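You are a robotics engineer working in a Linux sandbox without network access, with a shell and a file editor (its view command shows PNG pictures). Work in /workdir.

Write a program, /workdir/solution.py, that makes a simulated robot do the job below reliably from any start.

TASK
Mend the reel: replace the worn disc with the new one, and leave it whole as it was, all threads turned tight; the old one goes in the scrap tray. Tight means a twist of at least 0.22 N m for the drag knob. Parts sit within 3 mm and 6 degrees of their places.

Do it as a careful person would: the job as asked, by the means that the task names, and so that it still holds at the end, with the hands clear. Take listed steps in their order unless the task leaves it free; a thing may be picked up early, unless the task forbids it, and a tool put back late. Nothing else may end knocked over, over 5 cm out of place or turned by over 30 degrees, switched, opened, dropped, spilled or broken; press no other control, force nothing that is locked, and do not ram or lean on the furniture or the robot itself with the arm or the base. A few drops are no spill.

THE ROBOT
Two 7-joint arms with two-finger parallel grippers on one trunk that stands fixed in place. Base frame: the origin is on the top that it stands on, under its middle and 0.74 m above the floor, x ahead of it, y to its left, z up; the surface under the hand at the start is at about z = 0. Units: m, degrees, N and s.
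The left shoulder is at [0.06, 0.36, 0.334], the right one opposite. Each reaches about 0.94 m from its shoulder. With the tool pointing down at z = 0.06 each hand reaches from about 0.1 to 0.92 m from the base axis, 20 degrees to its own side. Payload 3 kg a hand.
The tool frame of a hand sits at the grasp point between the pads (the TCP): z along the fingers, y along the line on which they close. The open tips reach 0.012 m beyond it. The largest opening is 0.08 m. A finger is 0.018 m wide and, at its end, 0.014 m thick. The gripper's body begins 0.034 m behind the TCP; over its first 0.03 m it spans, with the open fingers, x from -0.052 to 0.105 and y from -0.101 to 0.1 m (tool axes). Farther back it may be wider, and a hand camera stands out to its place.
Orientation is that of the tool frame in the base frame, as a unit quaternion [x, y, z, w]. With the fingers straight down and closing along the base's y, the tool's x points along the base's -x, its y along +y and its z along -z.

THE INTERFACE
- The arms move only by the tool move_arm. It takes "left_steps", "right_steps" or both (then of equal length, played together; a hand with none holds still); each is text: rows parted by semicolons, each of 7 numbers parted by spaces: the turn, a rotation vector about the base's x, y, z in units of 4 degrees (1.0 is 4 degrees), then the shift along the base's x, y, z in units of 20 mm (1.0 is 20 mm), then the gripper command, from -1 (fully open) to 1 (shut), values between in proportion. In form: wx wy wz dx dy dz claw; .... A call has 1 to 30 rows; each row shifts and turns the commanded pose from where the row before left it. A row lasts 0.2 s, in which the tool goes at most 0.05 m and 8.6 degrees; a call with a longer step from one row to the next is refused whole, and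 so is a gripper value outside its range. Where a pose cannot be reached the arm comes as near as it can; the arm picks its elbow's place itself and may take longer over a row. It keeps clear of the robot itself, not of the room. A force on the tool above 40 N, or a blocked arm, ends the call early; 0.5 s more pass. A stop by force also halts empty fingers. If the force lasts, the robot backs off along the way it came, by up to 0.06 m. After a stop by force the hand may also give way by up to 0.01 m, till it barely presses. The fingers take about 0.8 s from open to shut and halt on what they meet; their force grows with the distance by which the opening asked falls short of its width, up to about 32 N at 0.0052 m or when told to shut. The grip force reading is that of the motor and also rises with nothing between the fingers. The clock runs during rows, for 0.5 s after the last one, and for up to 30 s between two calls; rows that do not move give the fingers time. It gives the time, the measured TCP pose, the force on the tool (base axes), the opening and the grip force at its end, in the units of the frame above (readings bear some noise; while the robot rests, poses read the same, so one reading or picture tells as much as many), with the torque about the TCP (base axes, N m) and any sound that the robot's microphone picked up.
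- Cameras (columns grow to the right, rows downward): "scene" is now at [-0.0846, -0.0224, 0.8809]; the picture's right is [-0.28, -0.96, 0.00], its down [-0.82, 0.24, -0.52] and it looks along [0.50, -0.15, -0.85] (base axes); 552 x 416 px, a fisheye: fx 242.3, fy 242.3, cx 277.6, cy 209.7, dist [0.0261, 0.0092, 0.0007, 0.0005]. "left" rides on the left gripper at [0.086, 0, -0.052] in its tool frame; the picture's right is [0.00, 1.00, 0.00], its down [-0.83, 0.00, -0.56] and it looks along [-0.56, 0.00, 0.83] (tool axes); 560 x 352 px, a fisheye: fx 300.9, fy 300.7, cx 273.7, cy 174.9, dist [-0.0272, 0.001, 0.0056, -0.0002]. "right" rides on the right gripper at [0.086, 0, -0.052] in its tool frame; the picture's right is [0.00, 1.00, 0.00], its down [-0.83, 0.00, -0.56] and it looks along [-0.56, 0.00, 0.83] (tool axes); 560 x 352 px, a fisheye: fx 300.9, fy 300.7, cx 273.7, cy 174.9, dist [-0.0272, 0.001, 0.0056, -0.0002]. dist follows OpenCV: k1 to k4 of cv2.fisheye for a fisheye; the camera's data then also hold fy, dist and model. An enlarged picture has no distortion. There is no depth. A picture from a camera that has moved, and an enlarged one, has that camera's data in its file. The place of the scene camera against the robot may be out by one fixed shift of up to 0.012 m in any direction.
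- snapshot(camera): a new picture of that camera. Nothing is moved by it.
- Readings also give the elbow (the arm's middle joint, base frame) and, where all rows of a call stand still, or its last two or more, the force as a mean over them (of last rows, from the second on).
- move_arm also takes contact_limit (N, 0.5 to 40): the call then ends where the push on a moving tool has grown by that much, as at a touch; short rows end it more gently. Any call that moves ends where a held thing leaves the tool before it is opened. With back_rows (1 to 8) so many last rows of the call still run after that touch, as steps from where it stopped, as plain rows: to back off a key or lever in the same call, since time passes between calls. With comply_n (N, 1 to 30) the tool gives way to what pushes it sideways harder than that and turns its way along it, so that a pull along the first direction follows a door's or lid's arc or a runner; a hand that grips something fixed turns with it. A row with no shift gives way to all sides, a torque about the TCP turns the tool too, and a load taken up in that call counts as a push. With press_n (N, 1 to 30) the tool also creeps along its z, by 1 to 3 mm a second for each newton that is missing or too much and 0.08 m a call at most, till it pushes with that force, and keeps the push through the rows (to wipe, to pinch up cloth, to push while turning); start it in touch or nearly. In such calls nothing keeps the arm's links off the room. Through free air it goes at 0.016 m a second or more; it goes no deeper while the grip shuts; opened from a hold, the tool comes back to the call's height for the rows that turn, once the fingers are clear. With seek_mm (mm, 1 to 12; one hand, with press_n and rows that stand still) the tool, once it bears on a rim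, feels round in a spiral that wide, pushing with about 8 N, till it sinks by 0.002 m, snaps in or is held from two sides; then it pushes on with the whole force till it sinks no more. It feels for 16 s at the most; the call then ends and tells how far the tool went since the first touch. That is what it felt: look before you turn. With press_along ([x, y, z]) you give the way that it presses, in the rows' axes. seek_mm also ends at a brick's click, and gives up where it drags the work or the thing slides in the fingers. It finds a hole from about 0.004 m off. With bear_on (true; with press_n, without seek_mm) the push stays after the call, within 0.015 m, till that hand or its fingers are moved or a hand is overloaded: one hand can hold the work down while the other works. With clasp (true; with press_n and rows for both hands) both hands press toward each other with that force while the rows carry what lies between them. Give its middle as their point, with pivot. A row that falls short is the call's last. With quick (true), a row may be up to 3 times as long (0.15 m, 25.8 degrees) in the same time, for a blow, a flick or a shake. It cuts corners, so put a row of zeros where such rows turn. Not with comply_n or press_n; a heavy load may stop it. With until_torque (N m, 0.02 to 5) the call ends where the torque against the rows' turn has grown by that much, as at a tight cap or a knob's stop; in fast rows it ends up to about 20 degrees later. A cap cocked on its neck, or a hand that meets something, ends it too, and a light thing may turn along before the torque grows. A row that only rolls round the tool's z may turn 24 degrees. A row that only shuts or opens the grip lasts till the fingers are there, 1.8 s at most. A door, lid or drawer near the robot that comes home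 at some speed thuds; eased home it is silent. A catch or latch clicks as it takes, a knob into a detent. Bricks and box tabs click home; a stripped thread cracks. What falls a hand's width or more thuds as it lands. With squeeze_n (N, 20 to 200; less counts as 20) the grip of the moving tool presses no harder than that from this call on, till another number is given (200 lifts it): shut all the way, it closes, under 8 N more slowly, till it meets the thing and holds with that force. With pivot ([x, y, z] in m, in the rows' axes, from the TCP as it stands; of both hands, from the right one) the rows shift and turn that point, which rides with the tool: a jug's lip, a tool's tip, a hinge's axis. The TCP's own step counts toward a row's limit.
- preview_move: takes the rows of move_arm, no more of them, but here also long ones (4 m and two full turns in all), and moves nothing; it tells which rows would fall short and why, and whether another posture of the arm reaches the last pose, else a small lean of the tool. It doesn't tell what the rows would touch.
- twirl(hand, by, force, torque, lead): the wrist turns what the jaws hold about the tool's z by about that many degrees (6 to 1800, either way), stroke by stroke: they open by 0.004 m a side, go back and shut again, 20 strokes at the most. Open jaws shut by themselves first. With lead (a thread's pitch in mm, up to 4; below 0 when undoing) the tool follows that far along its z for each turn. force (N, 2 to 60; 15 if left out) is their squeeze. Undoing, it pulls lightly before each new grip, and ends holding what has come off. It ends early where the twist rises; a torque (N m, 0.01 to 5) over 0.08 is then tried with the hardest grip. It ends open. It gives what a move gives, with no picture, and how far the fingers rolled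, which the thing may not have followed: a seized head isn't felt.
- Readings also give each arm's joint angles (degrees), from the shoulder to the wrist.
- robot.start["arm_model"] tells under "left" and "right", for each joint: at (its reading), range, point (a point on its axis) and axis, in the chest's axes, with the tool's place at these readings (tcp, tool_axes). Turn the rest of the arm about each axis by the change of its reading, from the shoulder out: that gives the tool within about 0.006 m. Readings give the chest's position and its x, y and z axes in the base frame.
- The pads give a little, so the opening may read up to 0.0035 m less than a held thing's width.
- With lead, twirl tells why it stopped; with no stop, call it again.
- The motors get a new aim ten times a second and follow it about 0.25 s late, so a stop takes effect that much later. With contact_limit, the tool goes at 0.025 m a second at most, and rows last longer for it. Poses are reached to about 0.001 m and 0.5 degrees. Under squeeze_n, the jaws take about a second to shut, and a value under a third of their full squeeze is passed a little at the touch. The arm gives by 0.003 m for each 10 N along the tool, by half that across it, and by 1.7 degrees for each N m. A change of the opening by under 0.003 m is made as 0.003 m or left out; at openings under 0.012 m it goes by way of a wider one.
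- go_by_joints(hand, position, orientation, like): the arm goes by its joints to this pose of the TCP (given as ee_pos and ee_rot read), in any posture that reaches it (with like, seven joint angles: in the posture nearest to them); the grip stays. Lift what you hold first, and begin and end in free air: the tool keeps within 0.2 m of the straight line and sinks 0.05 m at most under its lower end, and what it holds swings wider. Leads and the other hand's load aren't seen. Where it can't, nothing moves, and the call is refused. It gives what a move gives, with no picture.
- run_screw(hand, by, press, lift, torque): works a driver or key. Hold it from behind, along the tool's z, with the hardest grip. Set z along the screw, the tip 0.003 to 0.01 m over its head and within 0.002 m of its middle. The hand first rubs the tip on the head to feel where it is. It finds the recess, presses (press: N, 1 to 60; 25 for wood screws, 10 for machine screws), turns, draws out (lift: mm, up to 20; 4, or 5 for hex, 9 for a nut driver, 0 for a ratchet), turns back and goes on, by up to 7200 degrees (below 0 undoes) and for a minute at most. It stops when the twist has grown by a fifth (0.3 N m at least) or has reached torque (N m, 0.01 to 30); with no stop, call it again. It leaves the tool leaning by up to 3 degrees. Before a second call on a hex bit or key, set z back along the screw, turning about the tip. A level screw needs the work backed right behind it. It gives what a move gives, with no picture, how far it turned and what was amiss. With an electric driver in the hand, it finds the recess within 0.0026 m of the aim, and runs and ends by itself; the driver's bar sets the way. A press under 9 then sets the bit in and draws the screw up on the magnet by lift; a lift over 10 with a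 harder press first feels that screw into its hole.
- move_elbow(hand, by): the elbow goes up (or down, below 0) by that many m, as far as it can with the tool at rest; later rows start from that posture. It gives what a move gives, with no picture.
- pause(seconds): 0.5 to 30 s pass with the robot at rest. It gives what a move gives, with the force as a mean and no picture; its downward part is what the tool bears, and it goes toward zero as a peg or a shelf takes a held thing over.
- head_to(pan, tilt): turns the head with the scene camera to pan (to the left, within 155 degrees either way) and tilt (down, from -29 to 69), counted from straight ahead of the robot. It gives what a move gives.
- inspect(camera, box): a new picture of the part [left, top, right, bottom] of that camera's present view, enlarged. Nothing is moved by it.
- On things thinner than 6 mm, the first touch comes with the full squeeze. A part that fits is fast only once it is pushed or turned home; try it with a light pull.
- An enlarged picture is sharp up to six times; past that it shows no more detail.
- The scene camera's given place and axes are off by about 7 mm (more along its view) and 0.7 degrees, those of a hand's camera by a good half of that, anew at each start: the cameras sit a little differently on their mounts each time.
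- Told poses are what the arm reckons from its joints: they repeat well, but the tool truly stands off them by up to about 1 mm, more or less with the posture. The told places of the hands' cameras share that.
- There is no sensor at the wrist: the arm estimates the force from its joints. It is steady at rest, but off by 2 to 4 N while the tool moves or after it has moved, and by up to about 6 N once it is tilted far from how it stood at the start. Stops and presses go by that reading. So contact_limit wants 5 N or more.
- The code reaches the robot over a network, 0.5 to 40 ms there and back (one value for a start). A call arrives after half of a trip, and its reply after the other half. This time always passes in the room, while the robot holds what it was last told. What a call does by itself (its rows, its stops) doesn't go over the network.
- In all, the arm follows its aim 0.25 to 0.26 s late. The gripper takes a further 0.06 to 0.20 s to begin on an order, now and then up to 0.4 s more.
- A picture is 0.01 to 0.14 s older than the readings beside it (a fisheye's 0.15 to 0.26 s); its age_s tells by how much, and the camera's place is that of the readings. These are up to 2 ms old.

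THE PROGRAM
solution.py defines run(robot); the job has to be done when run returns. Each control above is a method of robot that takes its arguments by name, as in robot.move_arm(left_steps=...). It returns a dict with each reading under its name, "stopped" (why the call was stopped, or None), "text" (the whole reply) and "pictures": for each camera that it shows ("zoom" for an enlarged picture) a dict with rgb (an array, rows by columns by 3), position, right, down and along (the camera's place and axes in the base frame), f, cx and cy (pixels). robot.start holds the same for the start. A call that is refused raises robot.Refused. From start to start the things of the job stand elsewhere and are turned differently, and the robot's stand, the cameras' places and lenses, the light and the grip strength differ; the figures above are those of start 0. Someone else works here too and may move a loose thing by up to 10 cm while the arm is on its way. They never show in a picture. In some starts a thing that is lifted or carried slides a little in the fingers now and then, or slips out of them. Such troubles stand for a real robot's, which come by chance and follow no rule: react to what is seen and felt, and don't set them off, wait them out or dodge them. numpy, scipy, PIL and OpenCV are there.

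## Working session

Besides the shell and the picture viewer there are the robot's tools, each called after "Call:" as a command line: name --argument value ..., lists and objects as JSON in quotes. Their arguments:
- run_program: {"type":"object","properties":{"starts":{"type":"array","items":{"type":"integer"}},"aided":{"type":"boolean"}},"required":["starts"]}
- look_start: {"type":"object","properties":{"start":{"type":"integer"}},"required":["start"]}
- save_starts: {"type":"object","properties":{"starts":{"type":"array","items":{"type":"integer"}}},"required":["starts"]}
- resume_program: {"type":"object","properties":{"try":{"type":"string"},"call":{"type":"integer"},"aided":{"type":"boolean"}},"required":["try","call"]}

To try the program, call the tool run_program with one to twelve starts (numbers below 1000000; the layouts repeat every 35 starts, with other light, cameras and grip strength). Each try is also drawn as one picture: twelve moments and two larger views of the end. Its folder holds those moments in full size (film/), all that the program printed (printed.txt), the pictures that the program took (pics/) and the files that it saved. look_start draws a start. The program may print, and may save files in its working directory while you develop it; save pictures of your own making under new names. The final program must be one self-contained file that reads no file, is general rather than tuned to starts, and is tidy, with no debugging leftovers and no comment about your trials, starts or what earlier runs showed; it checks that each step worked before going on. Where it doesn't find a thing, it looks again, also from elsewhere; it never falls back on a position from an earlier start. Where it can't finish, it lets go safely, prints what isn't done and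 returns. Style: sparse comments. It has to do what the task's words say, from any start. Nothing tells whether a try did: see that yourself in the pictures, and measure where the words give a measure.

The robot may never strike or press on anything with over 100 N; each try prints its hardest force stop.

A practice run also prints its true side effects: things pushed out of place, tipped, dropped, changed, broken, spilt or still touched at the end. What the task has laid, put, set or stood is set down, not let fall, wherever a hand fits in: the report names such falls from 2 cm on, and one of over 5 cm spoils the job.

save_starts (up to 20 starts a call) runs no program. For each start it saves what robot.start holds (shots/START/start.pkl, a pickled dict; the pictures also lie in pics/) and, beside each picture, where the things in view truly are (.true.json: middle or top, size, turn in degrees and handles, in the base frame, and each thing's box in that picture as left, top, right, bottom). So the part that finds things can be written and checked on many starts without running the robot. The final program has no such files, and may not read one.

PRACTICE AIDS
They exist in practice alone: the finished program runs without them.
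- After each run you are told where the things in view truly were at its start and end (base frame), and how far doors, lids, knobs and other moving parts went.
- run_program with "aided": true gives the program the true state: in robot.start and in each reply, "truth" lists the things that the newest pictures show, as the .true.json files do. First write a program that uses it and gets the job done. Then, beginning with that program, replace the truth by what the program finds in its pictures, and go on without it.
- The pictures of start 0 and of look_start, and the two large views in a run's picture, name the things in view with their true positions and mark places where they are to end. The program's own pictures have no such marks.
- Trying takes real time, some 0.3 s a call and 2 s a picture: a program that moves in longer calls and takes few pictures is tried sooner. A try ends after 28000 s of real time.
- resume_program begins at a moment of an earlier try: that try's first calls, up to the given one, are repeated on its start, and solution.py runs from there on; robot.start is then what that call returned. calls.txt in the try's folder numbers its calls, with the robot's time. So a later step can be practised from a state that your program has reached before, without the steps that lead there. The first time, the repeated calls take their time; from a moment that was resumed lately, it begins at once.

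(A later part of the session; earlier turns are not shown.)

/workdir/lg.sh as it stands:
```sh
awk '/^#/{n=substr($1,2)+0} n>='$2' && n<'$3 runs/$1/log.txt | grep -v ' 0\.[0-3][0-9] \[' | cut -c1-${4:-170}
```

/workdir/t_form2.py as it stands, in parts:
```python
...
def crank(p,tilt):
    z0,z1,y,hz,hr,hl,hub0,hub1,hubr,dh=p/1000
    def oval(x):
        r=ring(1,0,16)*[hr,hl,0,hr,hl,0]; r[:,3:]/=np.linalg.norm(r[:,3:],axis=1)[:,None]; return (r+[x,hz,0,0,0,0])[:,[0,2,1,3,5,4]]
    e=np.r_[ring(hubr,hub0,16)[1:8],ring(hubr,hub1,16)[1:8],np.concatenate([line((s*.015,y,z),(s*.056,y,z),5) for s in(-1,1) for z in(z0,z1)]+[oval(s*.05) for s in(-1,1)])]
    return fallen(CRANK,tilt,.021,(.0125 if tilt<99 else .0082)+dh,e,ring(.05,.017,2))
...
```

Call:
run_program --starts '[20,21,22,23,24,25,26,27,28,29,30,31]'

```text
start 20: the program ran to its end; ended at 831 s after 330 calls; force stops 0; side effects: none; picture: runs/030_start20/film.png
truly, at the start (base frame, m): new disc middle [0.215, -0.298, 0.005], turned -177.0 degrees; line spool middle [0.22, -0.1, 0.058], turned -90.0 degrees; reel crank middle [0.22, -0.1, 0.091], turned -90.0 degrees; brass collar middle [0.22, -0.1, 0.092], turned -90.0 degrees; drag knob middle [0.22, -0.1, 0.109], turned -90.0 degrees; scrap top [0.144, 0.118, 0.004], turned -51.0 degrees; leaflet middle [0.468, -0.129, 0.133], turned -108.0 degrees
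truly, at the end (base frame, m): line spool middle [0.221, -0.1, 0.058], turned -89.0 degrees; reel crank middle [0.22, -0.1, 0.091], turned -90.0 degrees; brass collar middle [0.22, -0.1, 0.092], turned 38.0 degrees; drag knob middle [0.22, -0.1, 0.109], turned 84.0 degrees; worn disc middle [0.145, 0.121, 0.009], turned -170.0 degrees; scrap top [0.144, 0.118, 0.004], turned -51.0 degrees
Setback: the new disc left the fingers.
The new disc is in, the drag knob is tight and the worn disc lies in the scrap tray.

start 21: the program ran to its end; ended at 1506 s after 649 calls; force stops 0; side effects: none; picture: runs/030_start21/film.png
truly, at the start (base frame, m): new disc middle [0.483, -0.285, 0.005], turned 171.0 degrees; line spool middle [0.297, -0.127, 0.058], turned -45.0 degrees; reel crank middle [0.297, -0.127, 0.091], turned -45.0 degrees; brass collar middle [0.297, -0.127, 0.092], turned -45.0 degrees; drag knob middle [0.297, -0.127, 0.109], turned -45.0 degrees; scrap top [0.157, 0.0, 0.004], turned -33.0 degrees; leaflet middle [0.509, 0.02, 0.133], turned -47.0 degrees
truly, at the end (base frame, m): new disc middle [0.297, -0.127, 0.033], turned 81.0 degrees; line spool middle [0.297, -0.128, 0.058], turned -41.0 degrees; reel crank middle [0.491, -0.16, 0.011], turned 128.0 degrees; brass collar middle [0.262, 0.037, 0.005], turned -82.0 degrees; drag knob middle [0.322, -0.298, 0.012], turned -39.0 degrees; worn disc middle [0.157, -0.001, 0.009], turned 38.0 degrees; scrap top [0.157, 0.0, 0.004], turned -33.0 degrees
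Setback: the spool doesn't go down the spindle.
Setback: the spool left the fingers.
Setback: the crank left the fingers.
Setback: the crank is not where it was.
Setback: the crank is not where it was.
Setback: no hand gets at the crank.
Setback: no hand gets at the crank.
Setback: no hand gets at the crank.
Setback: no hand gets at the crank.
Setback: no hand gets at the crank.
Setback: no hand gets at the crank.
Setback: no hand gets at the crank.
Setback: no hand gets at the crank.
Stopped, as the crank doesn't get where it should. Not done: fitting the crank, fitting the brass collar, fitting the drag knob.

start 22: the program ran to its end; ended at 889 s after 368 calls; force stops 0; side effects: none; picture: runs/030_start22/film.png
truly, at the start (base frame, m): new disc middle [0.155, -0.234, 0.005], turned 115.0 degrees; line spool middle [0.297, -0.127, 0.058], turned -45.0 degrees; reel crank middle [0.297, -0.127, 0.091], turned -45.0 degrees; brass collar middle [0.297, -0.127, 0.092], turned -45.0 degrees; drag knob middle [0.297, -0.127, 0.109], turned -45.0 degrees; scrap top [0.101, 0.102, 0.004], turned -66.0 degrees; leaflet middle [0.407, 0.114, 0.133], turned -41.0 degrees
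truly, at the end (base frame, m): line spool middle [0.297, -0.127, 0.058], turned -45.0 degrees; reel crank middle [0.297, -0.127, 0.091], turned -45.0 degrees; brass collar middle [0.297, -0.128, 0.092], turned 84.0 degrees; drag knob middle [0.297, -0.127, 0.109], turned 136.0 degrees; worn disc middle [0.099, 0.102, 0.009], turned 4.0 degrees; scrap top [0.101, 0.102, 0.004], turned -66.0 degrees
Setback: the fingers have missed the brass collar.
Setback: the brass collar left the fingers.
The new disc is in, the drag knob is tight and the worn disc lies in the scrap tray.

start 23: the program ran to its end; ended at 782 s after 319 calls; force stops 0; side effects: none; picture: runs/030_start23/film.png
truly, at the start (base frame, m): new disc middle [0.267, -0.335, 0.005], turned 61.0 degrees; line spool middle [0.22, -0.1, 0.058], turned -90.0 degrees; reel crank middle [0.22, -0.1, 0.091], turned -90.0 degrees; brass collar middle [0.22, -0.1, 0.092], turned -90.0 degrees; drag knob middle [0.22, -0.1, 0.109], turned -90.0 degrees; scrap top [0.072, 0.157, 0.004], turned -59.0 degrees; leaflet middle [0.476, -0.101, 0.133], turned -86.0 degrees
truly, at the end (base frame, m): new disc middle [0.22, -0.1, 0.033], turned 135.0 degrees; line spool middle [0.22, -0.099, 0.058], turned -90.0 degrees; reel crank middle [0.22, -0.1, 0.091], turned -90.0 degrees; brass collar middle [0.22, -0.1, 0.092], turned -90.0 degrees; drag knob middle [0.22, -0.1, 0.109], turned 74.0 degrees; worn disc middle [0.073, 0.139, 0.009], turned 161.0 degrees; scrap top [0.072, 0.155, 0.004], turned -59.0 degrees
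The new disc is in, the drag knob is tight and the worn disc lies in the scrap tray.

start 24: the program ran to its end; ended at 847 s after 339 calls; force stops 0; side effects: none; picture: runs/030_start24/film.png
truly, at the start (base frame, m): new disc middle [0.494, -0.321, 0.005], turned 9.0 degrees; line spool middle [0.297, -0.127, 0.058], turned -45.0 degrees; reel crank middle [0.297, -0.127, 0.091], turned -45.0 degrees; brass collar middle [0.297, -0.127, 0.092], turned -45.0 degrees; drag knob middle [0.297, -0.127, 0.109], turned -45.0 degrees; scrap top [0.086, 0.127, 0.004], turned -54.0 degrees; leaflet middle [0.505, 0.109, 0.133], turned -45.0 degrees
truly, at the end (base frame, m): new disc middle [0.296, -0.127, 0.033], turned -94.0 degrees; line spool middle [0.296, -0.128, 0.058], turned -42.0 degrees; reel crank middle [0.297, -0.128, 0.091], turned -45.0 degrees; brass collar middle [0.297, -0.128, 0.092], turned 134.0 degrees; drag knob middle [0.297, -0.127, 0.109], turned -180.0 degrees; worn disc middle [0.081, 0.121, 0.009], turned -4.0 degrees; scrap top [0.086, 0.127, 0.004], turned -54.0 degrees
Setback: the crank left the fingers.
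The new disc is in, the drag knob is tight and the worn disc lies in the scrap tray.

start 25: the program ran to its end; ended at 897 s after 352 calls; force stops 0; side effects: none; picture: runs/030_start25/film.png
truly, at the start (base frame, m): new disc middle [0.262, -0.339, 0.005], turned 158.0 degrees; line spool middle [0.32, -0.1, 0.058], turned -90.0 degrees; reel crank middle [0.32, -0.1, 0.091], turned -90.0 degrees; brass collar middle [0.32, -0.1, 0.092], turned -90.0 degrees; drag knob middle [0.32, -0.1, 0.109], turned -90.0 degrees; scrap top [0.187, 0.062, 0.004], turned -55.0 degrees; leaflet middle [0.556, -0.015, 0.133], turned -77.0 degrees
truly, at the end (base frame, m): new disc middle [0.319, -0.1, 0.033], turned 69.0 degrees; line spool middle [0.32, -0.1, 0.058], turned -90.0 degrees; reel crank middle [0.32, -0.1, 0.091], turned -90.0 degrees; brass collar middle [0.321, -0.1, 0.092], turned -73.0 degrees; drag knob middle [0.32, -0.1, 0.109], turned 75.0 degrees; worn disc middle [0.187, 0.061, 0.009], turned -145.0 degrees; scrap top [0.187, 0.062, 0.004], turned -55.0 degrees
Setback: the crank left the fingers.
Setback: the brass collar left the fingers.
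The new disc is in, the drag knob is tight and the worn disc lies in the scrap tray.

start 26: the program ran to its end; ended at 836 s after 334 calls; force stops 0; side effects: none; picture: runs/030_start26/film.png
truly, at the start (base frame, m): new disc middle [0.396, -0.283, 0.005], turned 66.0 degrees; line spool middle [0.297, -0.127, 0.058], turned -45.0 degrees; reel crank middle [0.297, -0.127, 0.091], turned -45.0 degrees; brass collar middle [0.297, -0.127, 0.092], turned -45.0 degrees; drag knob middle [0.297, -0.127, 0.109], turned -45.0 degrees; scrap top [0.149, 0.14, 0.004], turned -74.0 degrees; leaflet middle [0.528, -0.05, 0.133], turned -38.0 degrees
truly, at the end (base frame, m): new disc middle [0.297, -0.128, 0.033], turned -158.0 degrees; line spool middle [0.298, -0.127, 0.058], turned -45.0 degrees; reel crank middle [0.297, -0.128, 0.091], turned -45.0 degrees; brass collar middle [0.296, -0.128, 0.092], turned -9.0 degrees; drag knob middle [0.297, -0.127, 0.109], turned -178.0 degrees; worn disc middle [0.142, 0.139, 0.009], turned -19.0 degrees; scrap top [0.149, 0.14, 0.004], turned -74.0 degrees
Setback: the brass collar left the fingers.
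The new disc is in, the drag knob is tight and the worn disc lies in the scrap tray.

start 27: the program ran to its end; ended at 871 s after 330 calls; force stops 0; side effects: none; picture: runs/030_start27/film.png
truly, at the start (base frame, m): new disc middle [0.302, -0.488, 0.005], turned 71.0 degrees; line spool middle [0.32, -0.2, 0.058], turned -90.0 degrees; reel crank middle [0.32, -0.2, 0.091], turned -90.0 degrees; brass collar middle [0.32, -0.2, 0.092], turned -90.0 degrees; drag knob middle [0.32, -0.2, 0.109], turned -90.0 degrees; scrap top [0.197, 0.011, 0.004], turned -54.0 degrees; leaflet middle [0.581, -0.116, 0.133], turned -85.0 degrees
truly, at the end (base frame, m): new disc middle [0.32, -0.2, 0.033], turned 168.0 degrees; line spool middle [0.32, -0.2, 0.058], turned -89.0 degrees; reel crank middle [0.32, -0.2, 0.091], turned -90.0 degrees; brass collar middle [0.321, -0.2, 0.092], turned -82.0 degrees; drag knob middle [0.32, -0.2, 0.109], turned 136.0 degrees; worn disc middle [0.198, 0.012, 0.009], turned -144.0 degrees; scrap top [0.197, 0.011, 0.004], turned -54.0 degrees
The new disc is in, the drag knob is tight and the worn disc lies in the scrap tray.

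start 28: the program ran to its end; ended at 789 s after 308 calls; force stops 0; side effects: none; picture: runs/030_start28/film.png
truly, at the start (base frame, m): new disc middle [0.394, -0.241, 0.005], turned 77.0 degrees; line spool middle [0.297, -0.127, 0.058], turned -45.0 degrees; reel crank middle [0.297, -0.127, 0.091], turned -45.0 degrees; brass collar middle [0.297, -0.127, 0.092], turned -45.0 degrees; drag knob middle [0.297, -0.127, 0.109], turned -45.0 degrees; scrap top [0.069, 0.12, 0.004], turned -42.0 degrees; leaflet middle [0.41, 0.154, 0.133], turned -48.0 degrees
truly, at the end (base frame, m): new disc middle [0.297, -0.128, 0.033], turned 48.0 degrees; line spool middle [0.297, -0.128, 0.058], turned -45.0 degrees; reel crank middle [0.297, -0.128, 0.091], turned -45.0 degrees; brass collar middle [0.297, -0.128, 0.092], turned -38.0 degrees; drag knob middle [0.297, -0.127, 0.109], turned -179.0 degrees; worn disc middle [0.064, 0.114, 0.009], turned 7.0 degrees; scrap top [0.069, 0.12, 0.004], turned -42.0 degrees
The new disc is in, the drag knob is tight and the worn disc lies in the scrap tray.

start 29: the program ran to its end; ended at 838 s after 352 calls; force stops 0; side effects: none; picture: runs/030_start29/film.png
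truly, at the start (base frame, m): new disc middle [0.25, -0.383, 0.005], turned 133.0 degrees; line spool middle [0.32, -0.2, 0.058], turned -90.0 degrees; reel crank middle [0.32, -0.2, 0.091], turned -90.0 degrees; brass collar middle [0.32, -0.2, 0.092], turned -90.0 degrees; drag knob middle [0.32, -0.2, 0.109], turned -90.0 degrees; scrap top [0.237, 0.034, 0.004], turned -116.0 degrees; leaflet middle [0.552, -0.207, 0.133], turned -92.0 degrees
truly, at the end (base frame, m): new disc middle [0.32, -0.199, 0.033], turned 16.0 degrees; line spool middle [0.321, -0.2, 0.058], turned -90.0 degrees; reel crank middle [0.32, -0.201, 0.091], turned -90.0 degrees; brass collar middle [0.32, -0.2, 0.092], turned -29.0 degrees; drag knob middle [0.32, -0.2, 0.109], turned 139.0 degrees; worn disc middle [0.239, 0.033, 0.009], turned 173.0 degrees; scrap top [0.237, 0.034, 0.004], turned -116.0 degrees
The new disc is in, the drag knob is tight and the worn disc lies in the scrap tray.

start 30: the program ran to its end; ended at 935 s after 396 calls; force stops 0; side effects: none; picture: runs/030_start30/film.png
truly, at the start (base frame, m): new disc middle [0.276, -0.462, 0.005], turned 8.0 degrees; line spool middle [0.27, -0.15, 0.058], turned -90.0 degrees; reel crank middle [0.27, -0.15, 0.091], turned -90.0 degrees; brass collar middle [0.27, -0.15, 0.092], turned -90.0 degrees; drag knob middle [0.27, -0.15, 0.109], turned -90.0 degrees; scrap top [0.138, 0.034, 0.004], turned -108.0 degrees; leaflet middle [0.497, -0.225, 0.133], turned -109.0 degrees
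truly, at the end (base frame, m): new disc middle [0.27, -0.149, 0.033], turned -22.0 degrees; line spool middle [0.27, -0.15, 0.058], turned -93.0 degrees; reel crank middle [0.27, -0.15, 0.091], turned -90.0 degrees; brass collar middle [0.27, -0.151, 0.092], turned -98.0 degrees; drag knob middle [0.27, -0.15, 0.109], turned -174.0 degrees; worn disc middle [0.139, 0.034, 0.009], turned -178.0 degrees; scrap top [0.138, 0.034, 0.004], turned -108.0 degrees
The new disc is in, the drag knob is tight and the worn disc lies in the scrap tray.

start 31: the program ran to its end; ended at 767 s after 308 calls; force stops 0; side effects: none; picture: runs/030_start31/film.png
truly, at the start (base frame, m): new disc middle [0.481, -0.233, 0.005], turned -3.0 degrees; line spool middle [0.297, -0.127, 0.058], turned -45.0 degrees; reel crank middle [0.297, -0.127, 0.091], turned -45.0 degrees; brass collar middle [0.297, -0.127, 0.092], turned -45.0 degrees; drag knob middle [0.297, -0.127, 0.109], turned -45.0 degrees; scrap top [0.139, 0.066, 0.004], turned -49.0 degrees; leaflet middle [0.441, 0.1, 0.133], turned -36.0 degrees
truly, at the end (base frame, m): new disc middle [0.297, -0.128, 0.033], turned 87.0 degrees; line spool middle [0.297, -0.128, 0.058], turned -45.0 degrees; reel crank middle [0.297, -0.127, 0.091], turned -45.0 degrees; brass collar middle [0.297, -0.128, 0.092], turned 112.0 degrees; drag knob middle [0.297, -0.127, 0.109], turned 5.0 degrees; worn disc middle [0.14, 0.067, 0.009], turned 41.0 degrees; scrap top [0.139, 0.066, 0.004], turned -49.0 degrees
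The new disc is in, the drag knob is tight and the worn disc lies in the scrap tray.
```

```bash
cd /workdir; ls runs/030_start21 runs/030_start21/film; ls runs/030_start21/pics | wc -l; head -5 runs/030_start21/calls.txt | cut -c1-250
```

```text
runs/030_start21:
calls.txt
film
film.png
pics
printed.txt
solution.py

runs/030_start21/film:
00_0s.png
01_52s.png
02_91s.png
03_152s.png
04_217s.png
05_353s.png
06_500s.png
07_742s.png
08_869s.png
09_1077s.png
10_1268s.png
11_1506s.png
618
1 2.0 s preview_move
2 8.6 s move_arm
3 10.4 s preview_move
4 13.2 s move_arm
5 14.5 s head_to
```

View /workdir/runs/030_start21/film.png

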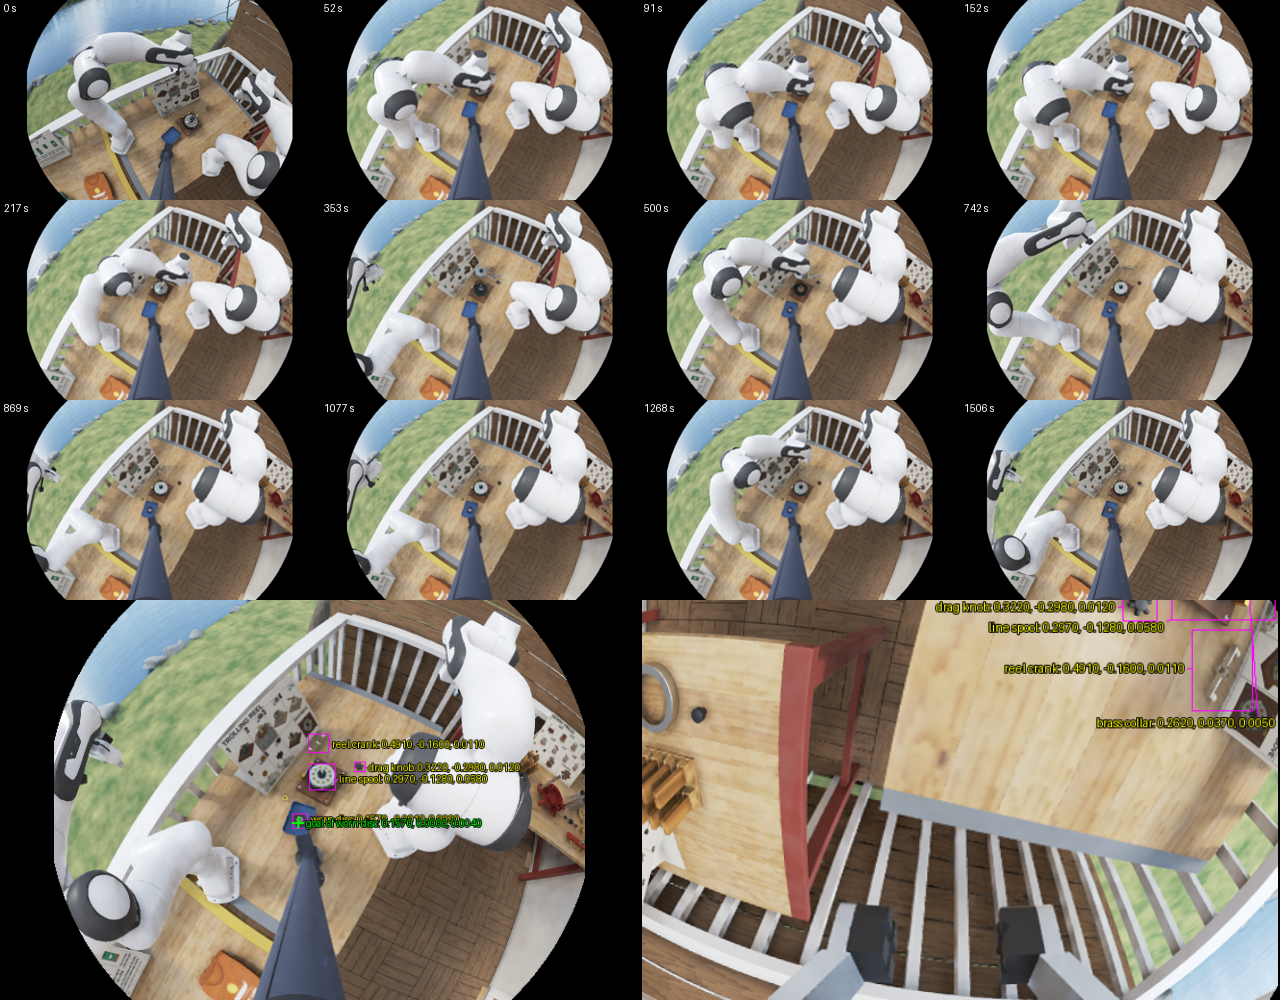

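```bash
cd /workdir && ls runs/030_start21/pics | grep png | sed 's/.*_//' | sort | uniq -c; ls runs/030_start21/pics | grep png | head -70 | tr '\n' ' '; echo; sed -n 205,290p runs/030_start21/calls.txt | awk '{printf "%s:%s:%s ", $1,$2,substr($4,1,4)}'; echo; cat runs/030_start21/pics/$(ls runs/030_start21/pics | grep json | sed -n 40p)
```

```text
      1 left.png
      1 right.png
      2 scene.png
    305 zoom.png
000_left.png 000_right.png 000_scene.png 008_scene.png 009_zoom.png 010_zoom.png 011_zoom.png 012_zoom.png 013_zoom.png 014_zoom.png 022_zoom.png 024_zoom.png 027_zoom.png 029_zoom.png 035_zoom.png 037_zoom.png 038_zoom.png 044_zoom.png 045_zoom.png 054_zoom.png 128_zoom.png 133_zoom.png 144_zoom.png 149_zoom.png 160_zoom.png 165_zoom.png 177_zoom.png 187_zoom.png 189_zoom.png 191_zoom.png 192_zoom.png 200_zoom.png 205_zoom.png 206_zoom.png 215_zoom.png 229_zoom.png 233_zoom.png 255_zoom.png 256_zoom.png 257_zoom.png 258_zoom.png 259_zoom.png 260_zoom.png 261_zoom.png 267_zoom.png 280_zoom.png 286_zoom.png 298_zoom.png 299_zoom.png 300_zoom.png 301_zoom.png 302_zoom.png 303_zoom.png 308_zoom.png 320_zoom.png 321_zoom.png 326_zoom.png 327_zoom.png 328_zoom.png 329_zoom.png 330_zoom.png 331_zoom.png 332_zoom.png 333_zoom.png 334_zoom.png 335_zoom.png 336_zoom.png 337_zoom.png 338_zoom.png 339_zoom.png 
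205:523.3:move 206:527.5:prev 207:534.1:move 208:537.1:move 209:538.6:move 210:541.2:prev 211:547.8:move 212:550.3:move 213:550.4:insp 214:550.6:insp 215:550.9:insp 216:551.3:insp 217:551.7:insp 218:553.6:insp 219:554.5:insp 220:564.9:move 221:567.7:prev 222:574.3:move 223:577.4:move 224:577.5:insp 225:581.4:move 226:582.7:move 227:585.4:move 228:589.8:prev 229:596.4:move 230:599.7:move 231:601.4:move 232:608.0:move 233:611.1:move 234:612.3:move 235:616.8:move 236:616.9:insp 237:618.0:move 238:619.4:move 239:622.8:prev 240:628.6:move 241:628.6:insp 242:633.9:move 243:635.2:move 244:638.0:move 245:642.4:prev 246:644.5:move 247:645.6:move 248:647.7:prev 249:654.2:move 250:660.8:move 251:665.1:move 252:665.2:insp 253:665.4:insp 254:665.8:insp 255:667.8:insp 256:670.1:insp 257:671.1:insp 258:680.7:move 259:683.4:prev 260:689.9:move 261:694.9:move 262:694.9:insp 263:699.9:move 264:701.4:move 265:704.2:move 266:708.2:prev 267:711.9:move 268:718.5:move 269:722.0:move 270:724.2:move 271:725.7:move 272:730.1:move 273:730.1:insp 274:731.1:insp 275:735.0:prev 276:741.5:move 277:746.1:move 278:746.1:insp 279:746.3:insp 280:746.7:insp 281:748.4:insp 282:750.2:insp 283:751.8:insp 284:753.8:insp 285:755.6:insp 286:757.1:insp 287:758.3:insp 288:760.1:insp 289:762.2:insp 290:764.2:insp 
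{"position": [-0.0989, -0.0163, 0.8684], "right": [-0.2576, -0.9662, 0.0], "down": [-0.9003, 0.24, -0.363], "along": [0.3507, -0.0935, -0.9318], "f": 1334.7, "cx": 218.9, "cy": 622.0, "age_s": 0.218}
```

```bash
cd /workdir && cat > mon.py <<'EOF'
import sys,cv2,numpy as np,glob
run=sys.argv[1]; ims=[]
for n in sys.argv[2:]:
    f=glob.glob(f'runs/{run}/pics/{int(n):03d}_*.png')[0]; im=cv2.resize(cv2.imread(f),(360,360),interpolation=cv2.INTER_AREA)
    cv2.putText(im,n,(4,18),0,0.6,(0,255,255),2); ims.append(im)
while len(ims)%4: ims.append(0*ims[0])
cv2.imwrite('tmp/m.png',np.vstack([np.hstack(ims[i:i+4]) for i in range(0,len(ims),4)]))
EOF
python3 mon.py 030_start21 229 233 255 267 280 286 298 308 320 321 326 327; sed -n 186,206p runs/030_start21/calls.txt | awk '{printf "%s:%s:%s ", $1,$2,substr($4,1,4)}'
```

```text
186:467.5:move 187:468.7:move 188:473.6:move 189:473.7:insp 190:475.1:move 191:477.6:prev 192:482.1:move 193:482.2:insp 194:486.1:move 195:487.7:move 196:490.4:move 197:493.6:prev 198:500.1:move 199:503.3:move 200:505.0:move 201:511.6:move 202:513.5:move 203:515.7:move 204:519.4:move 205:523.3:move 206:527.5:prev 
```

View /workdir/tmp/m.png

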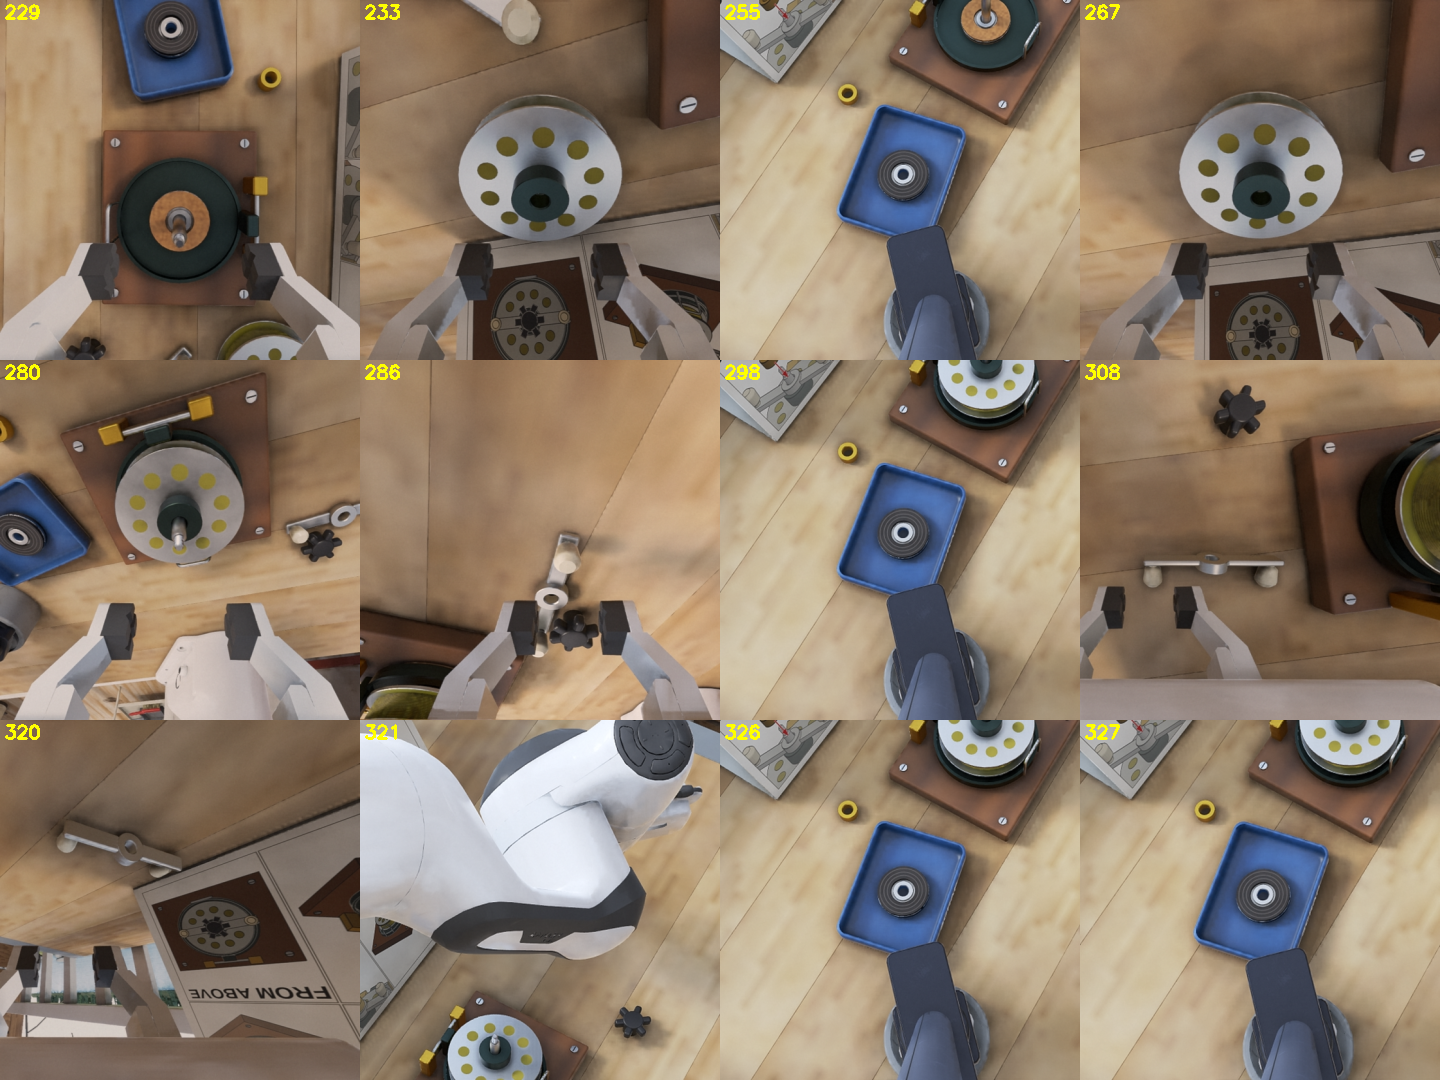

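```bash
cd /workdir && cat t_eff.py | head -40; cat t_reach.py; sed -n 290,420p runs/030_start21/calls.txt | awk '{printf "%s:%s ", $1,substr($4,1,1)}'; echo; ls runs/030_start21/pics | grep png | sed -n 70,130p | cut -c1-3 | tr '\n' ' '
```

```text
from fake import *
def setup(n):
    F=Fake(n); s=S.Job(S.Log(F)); s.make_way(); T={t['name']:t for t in F.start['truth']}
    true=lambda n,d=0:np.array([*T[n].get('centre',T[n].get('top'))[:2],T[n]['yaw']+d,0,0,0.])
    s.places[S.REEL]=true('line spool',90); l=true('leaflet',90); l[:2]=S.local(l,-0.0965)
    s.yaws=dict.fromkeys(S.PARTS,true('line spool')[2]); s.places[S.WORN]=s.seat(S.WORN)
    s.places.update({S.LEAFLET:l,S.TRAY:true('scrap'),S.NEW:true('new disc')}); return s
best=lambda r:min([c+st for _,_,c,st in r],default=99)
if __name__=='__main__':
  os.chdir('/workdir/tmp')
  for n in sys.argv[1:]:
    s=setup(n); B=s.bench
    print(n,B.reel[:3].round(2),s.places[S.TRAY][:2],'reel L/R',*[f"{best(B.rank(a,s.grasps(S.WORN,[35]),.058,0,B.around(S.WORN,s.places[S.WORN]))):.1f}" for a in s.arms],
      'tray L35/L0/R35/R0',*[f"{best(B.rank(a,*s.scrapping(S.Hold.planned(S.WORN,l)))):.1f}" for a in s.arms for l in (35,0)])
from t_eff import *
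os.chdir('/workdir/tmp'); rng=np.random.default_rng(0); res={}
for n in range(int(sys.argv[1]),20,2):
    s=setup(str(n)); B=s.bench; s.places[S.SPOOL]=s.seat(S.SPOOL)
    for part,form in [(S.CRANK,S.CRANK),(S.CRANK,S.FALLEN[S.CRANK][0]),(S.COLLAR,S.FALLEN[S.COLLAR][0]),(S.KNOB,S.FALLEN[S.KNOB][0])]:
        for _ in range(6):
            while True:
                a=rng.random()*7; p=np.r_[B.reel[:2]+rng.uniform(.09,.25)*np.array([np.cos(a),np.sin(a)]),rng.uniform(0,360),0,0,0]
                ends=[S.local(p,k*.05*(part is S.CRANK)) for k in(-1,0,1)]
                if min(S.flat_gap(e,b) for e in ends for b in B.blocks()+SOLID)>part.radius+.003: break
            s.places[part]=p; s.forms[part]=form
            ok=any(B.rank(a,*s.grasping(part,h)) for a in s.arms for h in (False,True)); res.setdefault((part.name,form.tilt),[]).append(ok); ok or form is not S.CRANK or print(n,p[:2].round(2),'leaf',round(float(S.flat_gap(p,S.placed(S.LEAFLET.solids,s.places[S.LEAFLET])[0])),2),'r',round(S.apart(p,B.reel),2),end=' | '); del s.places[part]
print({k:(sum(v),len(v)) for k,v in res.items()})
290:i 291:i 292:i 293:i 294:i 295:i 296:i 297:i 298:i 299:i 300:p 301:m 302:m 303:m 304:i 305:i 306:i 307:m 308:p 309:m 310:m 311:i 312:m 313:m 314:m 315:p 316:m 317:m 318:m 319:m 320:m 321:i 322:i 323:p 324:m 325:m 326:i 327:i 328:i 329:i 330:i 331:i 332:i 333:i 334:i 335:i 336:i 337:i 338:i 339:i 340:i 341:i 342:i 343:i 344:i 345:i 346:i 347:i 348:p 349:m 350:m 351:m 352:i 353:i 354:i 355:m 356:m 357:p 358:m 359:m 360:m 361:m 362:i 363:i 364:i 365:i 366:i 367:i 368:i 369:i 370:i 371:i 372:i 373:i 374:i 375:i 376:i 377:i 378:i 379:i 380:i 381:i 382:i 383:i 384:p 385:m 386:m 387:m 388:i 389:i 390:i 391:m 392:m 393:p 394:m 395:m 396:m 397:m 398:i 399:i 400:i 401:i 402:i 403:i 404:i 405:i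 406:i 407:i 408:i 409:i 410:i 411:i 412:i 413:i 414:i 415:i 416:i 417:i 418:i 419:i 420:p 
339 340 341 342 343 344 345 346 347 353 354 355 360 371 372 376 377 378 379 381 382 383 384 385 386 387 388 389 390 391 392 393 394 395 396 397 398 403 404 405 414 415 416 417 418 419 420 421 422 423 424 425 426 427 428 429 430 431 432 433 434 
```

Call:
save_starts --starts '[21]'

```text
shots/21: start.pkl, pics/000_scene.true.json, pics/000_right.true.json, pics/000_left.true.json
```

```bash
cd /workdir; python3 mon.py 030_start21 328 353 354 355 360 371 403 414
```

```text
(no output)
```

View /workdir/tmp/m.png

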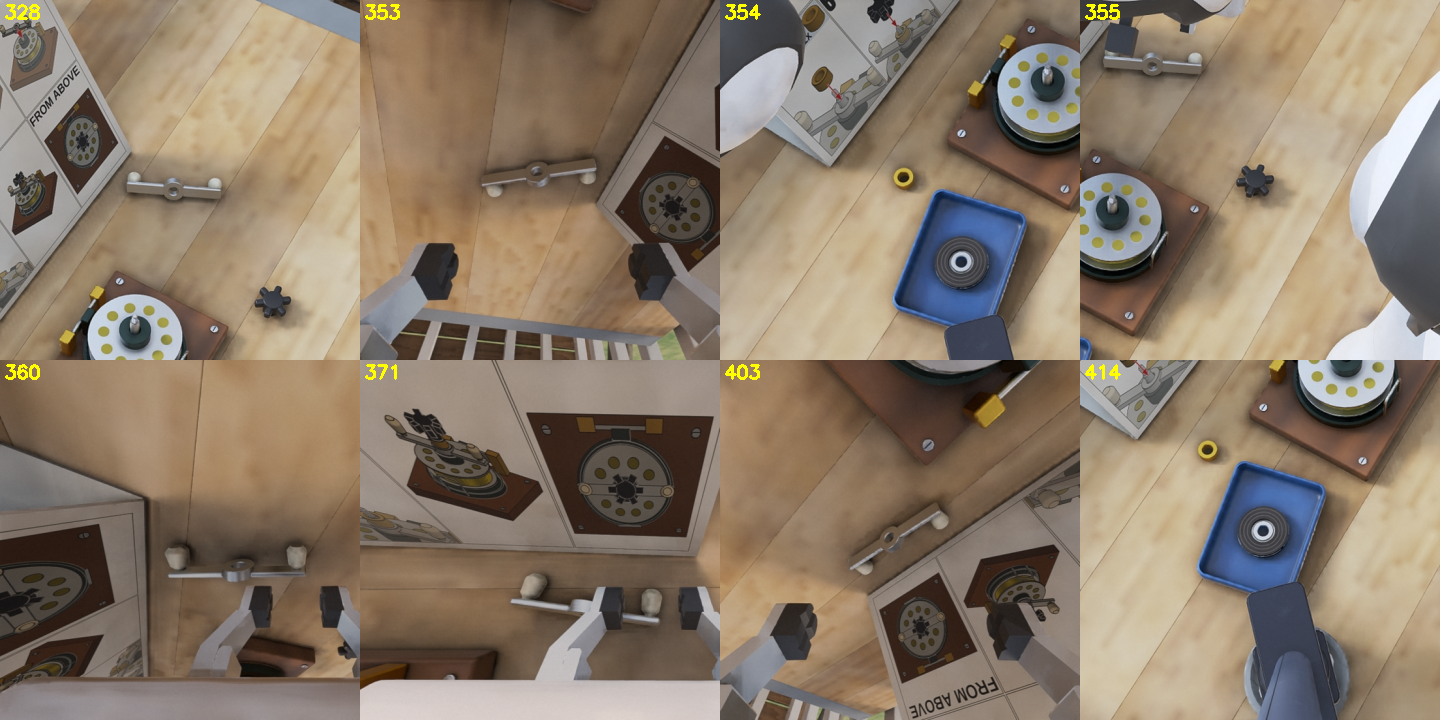

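```bash
cd /workdir && cat tip.py; cat ev.sh; grep -c "reel crank.* t10[5-9]" runs/02[789]*/log.txt | grep -v ":0"; ls *.py
```

```text
# test rig: lays parts down fallen over (grip with lean, release with the other lean)
_tipped=set(); _rnd=np.random.default_rng()
@hook(Job,'next_step')
def _(orig,s):
    for part in (COLLAR,CRANK,KNOB):
        if part not in _tipped and part not in s.bench.stack:
            _tipped.add(part); arm=s.left; keep=dict(LEANS)
            try:
                place=s.places[part]; hold=Hold.planned(part,50); off={KNOB:30,COLLAR:0,CRANK:90}[part]
                if part is CRANK: hold.offset[1]=.05
                arm.open(part.width+.014-.008*(part is CRANK))
                goals=[raised(s.descent(hold,place,place[2]+off+y),.005*(part is CRANK)) for y in range(0,360,part.flats or 30)]
                hover,pose=s.bench.reach(arm,goals,part.width+.014,0,s.bench.around(part,place)); arm.lower(pose)
                arm.claw=1.; arm.play(np.zeros((3,6)),squeeze_n=30); arm.lift(hover[2]); del s.places[part]
                hold.lean=-25; hold.twist=place[2]-pose[3]; arm.hold=hold
                hover,pose=s.bench.reach(arm,*s.parking(hold)); p=raised(pose,{CRANK:.006,COLLAR:0,KNOB:.001}[part]); p[4]={CRANK:-30,COLLAR:-25,KNOB:3}[part]; arm.move(p); s.places[part]=hold.place(pose)
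                arm.open(part.width+.016); arm.move(hover); raise Dropped(part,hold.place(pose))
            except OutOfReach: pass
    return orig(s)
# sh ev.sh RUN a b NAME : compact events for one part
sh lg.sh $1 $2 $3 400 | grep -E "MISHAP|STEP|TRUTH.*$4|see.*$4|squeeze|TOUCH" | sed -E "s/ [0-9.]+s$//; s/F\[[^]]*\] Tz[-0-9.]* //; s/stopped in row [0-9]+ \([a-z ]+\): //; s/\.0([] ])/\1/g; s/^ +TRUTH .*$4 ([^;]*).*/T \1/; s/>> //; s/(brass|drag) //" | awk '/^T /{t=$0;next} /^see/{if($2==k){if($5>b){b=$5;l=$0}; all=all" "$5; next}; if(l)print l" <"all; if(t)print t; t=""; k=$2;b=$5;l=$0;all=$5;next} {if(l)print l" <"all; if(t)print t; t="";l="";k="";print} END{if(l)print l" <"all}'
runs/027_start141/log.txt:3
runs/027_start143/log.txt:1
runs/028_start178/log.txt:7
runs/028_start184/log.txt:3
runs/029_start79/log.txt:1
aided.py
dev.py
drop.py
ed.py
fake.py
mon.py
mont.py
pk.py
probe.py
probe2.py
sl.py
solution.py
sv.py
t_acc.py
t_bench.py
t_cal.py
t_col.py
t_dbg.py
t_eff.py
t_fall.py
t_fing.py
t_fing2.py
t_form.py
t_form2.py
t_fp.py
t_fp2.py
t_fp3.py
t_kin.py
t_leaf.py
t_p2.py
t_p3.py
t_reach.py
t_replay.py
t_rz.py
t_scene.py
t_self.py
t_shape.py
t_tray.py
t_v0.py
t_yaw.py
tip.py
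vlib.py
xlib.py
```

```bash
cd /workdir && for r in 028_start178 028_start184; do echo == $r; sh ev.sh runs/$r 100 420 crank | grep -E "^T |MISHAP|STEP.*crank|\[-?[0-9.]+ (-25|50|35|20)\]" | cut -c1-130 | uniq | head -40; done
```

```text
== 028_start178
== 028_start184awk: fatal: cannot open file `runs/runs/028_start178/log.txt' for reading: No such file or directory
awk: fatal: cannot open file `runs/runs/028_start184/log.txt' for reading: No such file or directory
```

```bash
cd /workdir && for r in 028_start178 028_start184; do echo == $r; sh ev.sh $r 100 420 crank | grep -E "^T |MISHAP|STEP.*crank|\[-?[0-9.]+ (-25|50|35|20)\]" | cut -c1-130 | uniq | awk '/t10[5-9]|t90/{f=1} f' | head -26; done
```

```text
== 028_start178
T [0.454, 0.29, 0.012] y30 t90
MISHAP the crank left the fingers
STEP ('clear' 'crank')
#219 mo l 27r contact=8 t494 [0.4167 0.2552 0.0414] [-56.8 -25] o0.03 g0.1 TOUCH
T [0.398, 0.23, 0.01] y27 t108
MISHAP the fingers don't get down round the crank
T [0.398, 0.23, 0.011] y27 t108
STEP ('clear' 'crank')
#235 mo l 15r contact=8 t529 [0.4474 0.246 0.0245] [117 35] o0.03 g0.1 TOUCH
T [0.398, 0.231, 0.011] y28 t108
MISHAP the fingers don't get down round the crank
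STEP ('clear' 'crank')
#252 mo l 27r contact=8 t566 [0.4427 0.2511 0.0287] [-60.9 -25] o0.03 g0.3 TOUCH
T [0.398, 0.231, 0.011] y29 t106
MISHAP the fingers don't get down round the crank
T [0.398, 0.231, 0.011] y29 t108
STEP ('clear' 'crank')
MISHAP the crank is not where it was
#310 mo r 3r squeeze=30 t707 [0.2207 -0.0969 0.0438] [-88.7 35] o0.053 g28.2 
#318 mo r* 30r contact=6 t732 [0.1374 0.1191 0.0202] [-174.8 35] o0.0526 g27.1 TOUCH
#334 mo l 3r squeeze=30 t764 [0.2616 -0.272 0.0172] [-58.6 35] o0.0515 g28 
#341 mo l* 30r contact=6 t786 [0.2197 -0.0971 0.124] [-88.8 35] o0.0515 g27.8 TOUCH
#343 mo l* 30r contact=6 t789 [0.2207 -0.0959 0.1136] [-88.9 35] o0.0515 g27.8 TOUCH
STEP ('fit' 'crank')
#373 mo l 3r squeeze=30 t878 [0.4461 0.2458 0.0168] [-62.1 -25] o0.015 g27.7 
T [0.469, 0.21, 0.054] y136 t33
== 028_start184
T [0.393, 0.128, 0.011] y74 t108
MISHAP the crank left the fingers
STEP ('clear' 'crank')
#306 mo l 3r squeeze=30 t672 [0.3889 0.0772 0.0177] [164.1 50] o0.0152 g31.2 
T [0.392, 0.029, 0.042] y-91 t33
#312 mo l* 24r contact=6 t695 [0.3976 0.079 0.0263] [-0.4 -25] o0.0152 g31 TOUCH
T [0.393, 0.029, 0.013] y-96 t0
#346 mo r 3r squeeze=30 t782 [0.2707 -0.1481 0.0433] [-90.1 35] o0.0532 g31.3 
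#352 mo r* 30r contact=6 t804 [0.2474 0.0493 0.0194] [172.8 35] o0.0532 g30.5 TOUCH
#367 mo l 3r squeeze=30 t843 [0.3065 -0.4157 0.0166] [-135 35] o0.0516 g31.2 
#373 mo l* 30r contact=6 t861 [0.2707 -0.1559 0.1111] [90.3 35] o0.0516 g30.8 TOUCH
#375 mo l* 30r contact=6 t869 [0.2709 -0.1562 0.0588] [90.3 35] o0.0516 g31.2 TOUCH
#377 mo l* 8r contact=6 t872 [0.2709 -0.1563 0.0449] [90.3 35] o0.0516 g31 TOUCH
```

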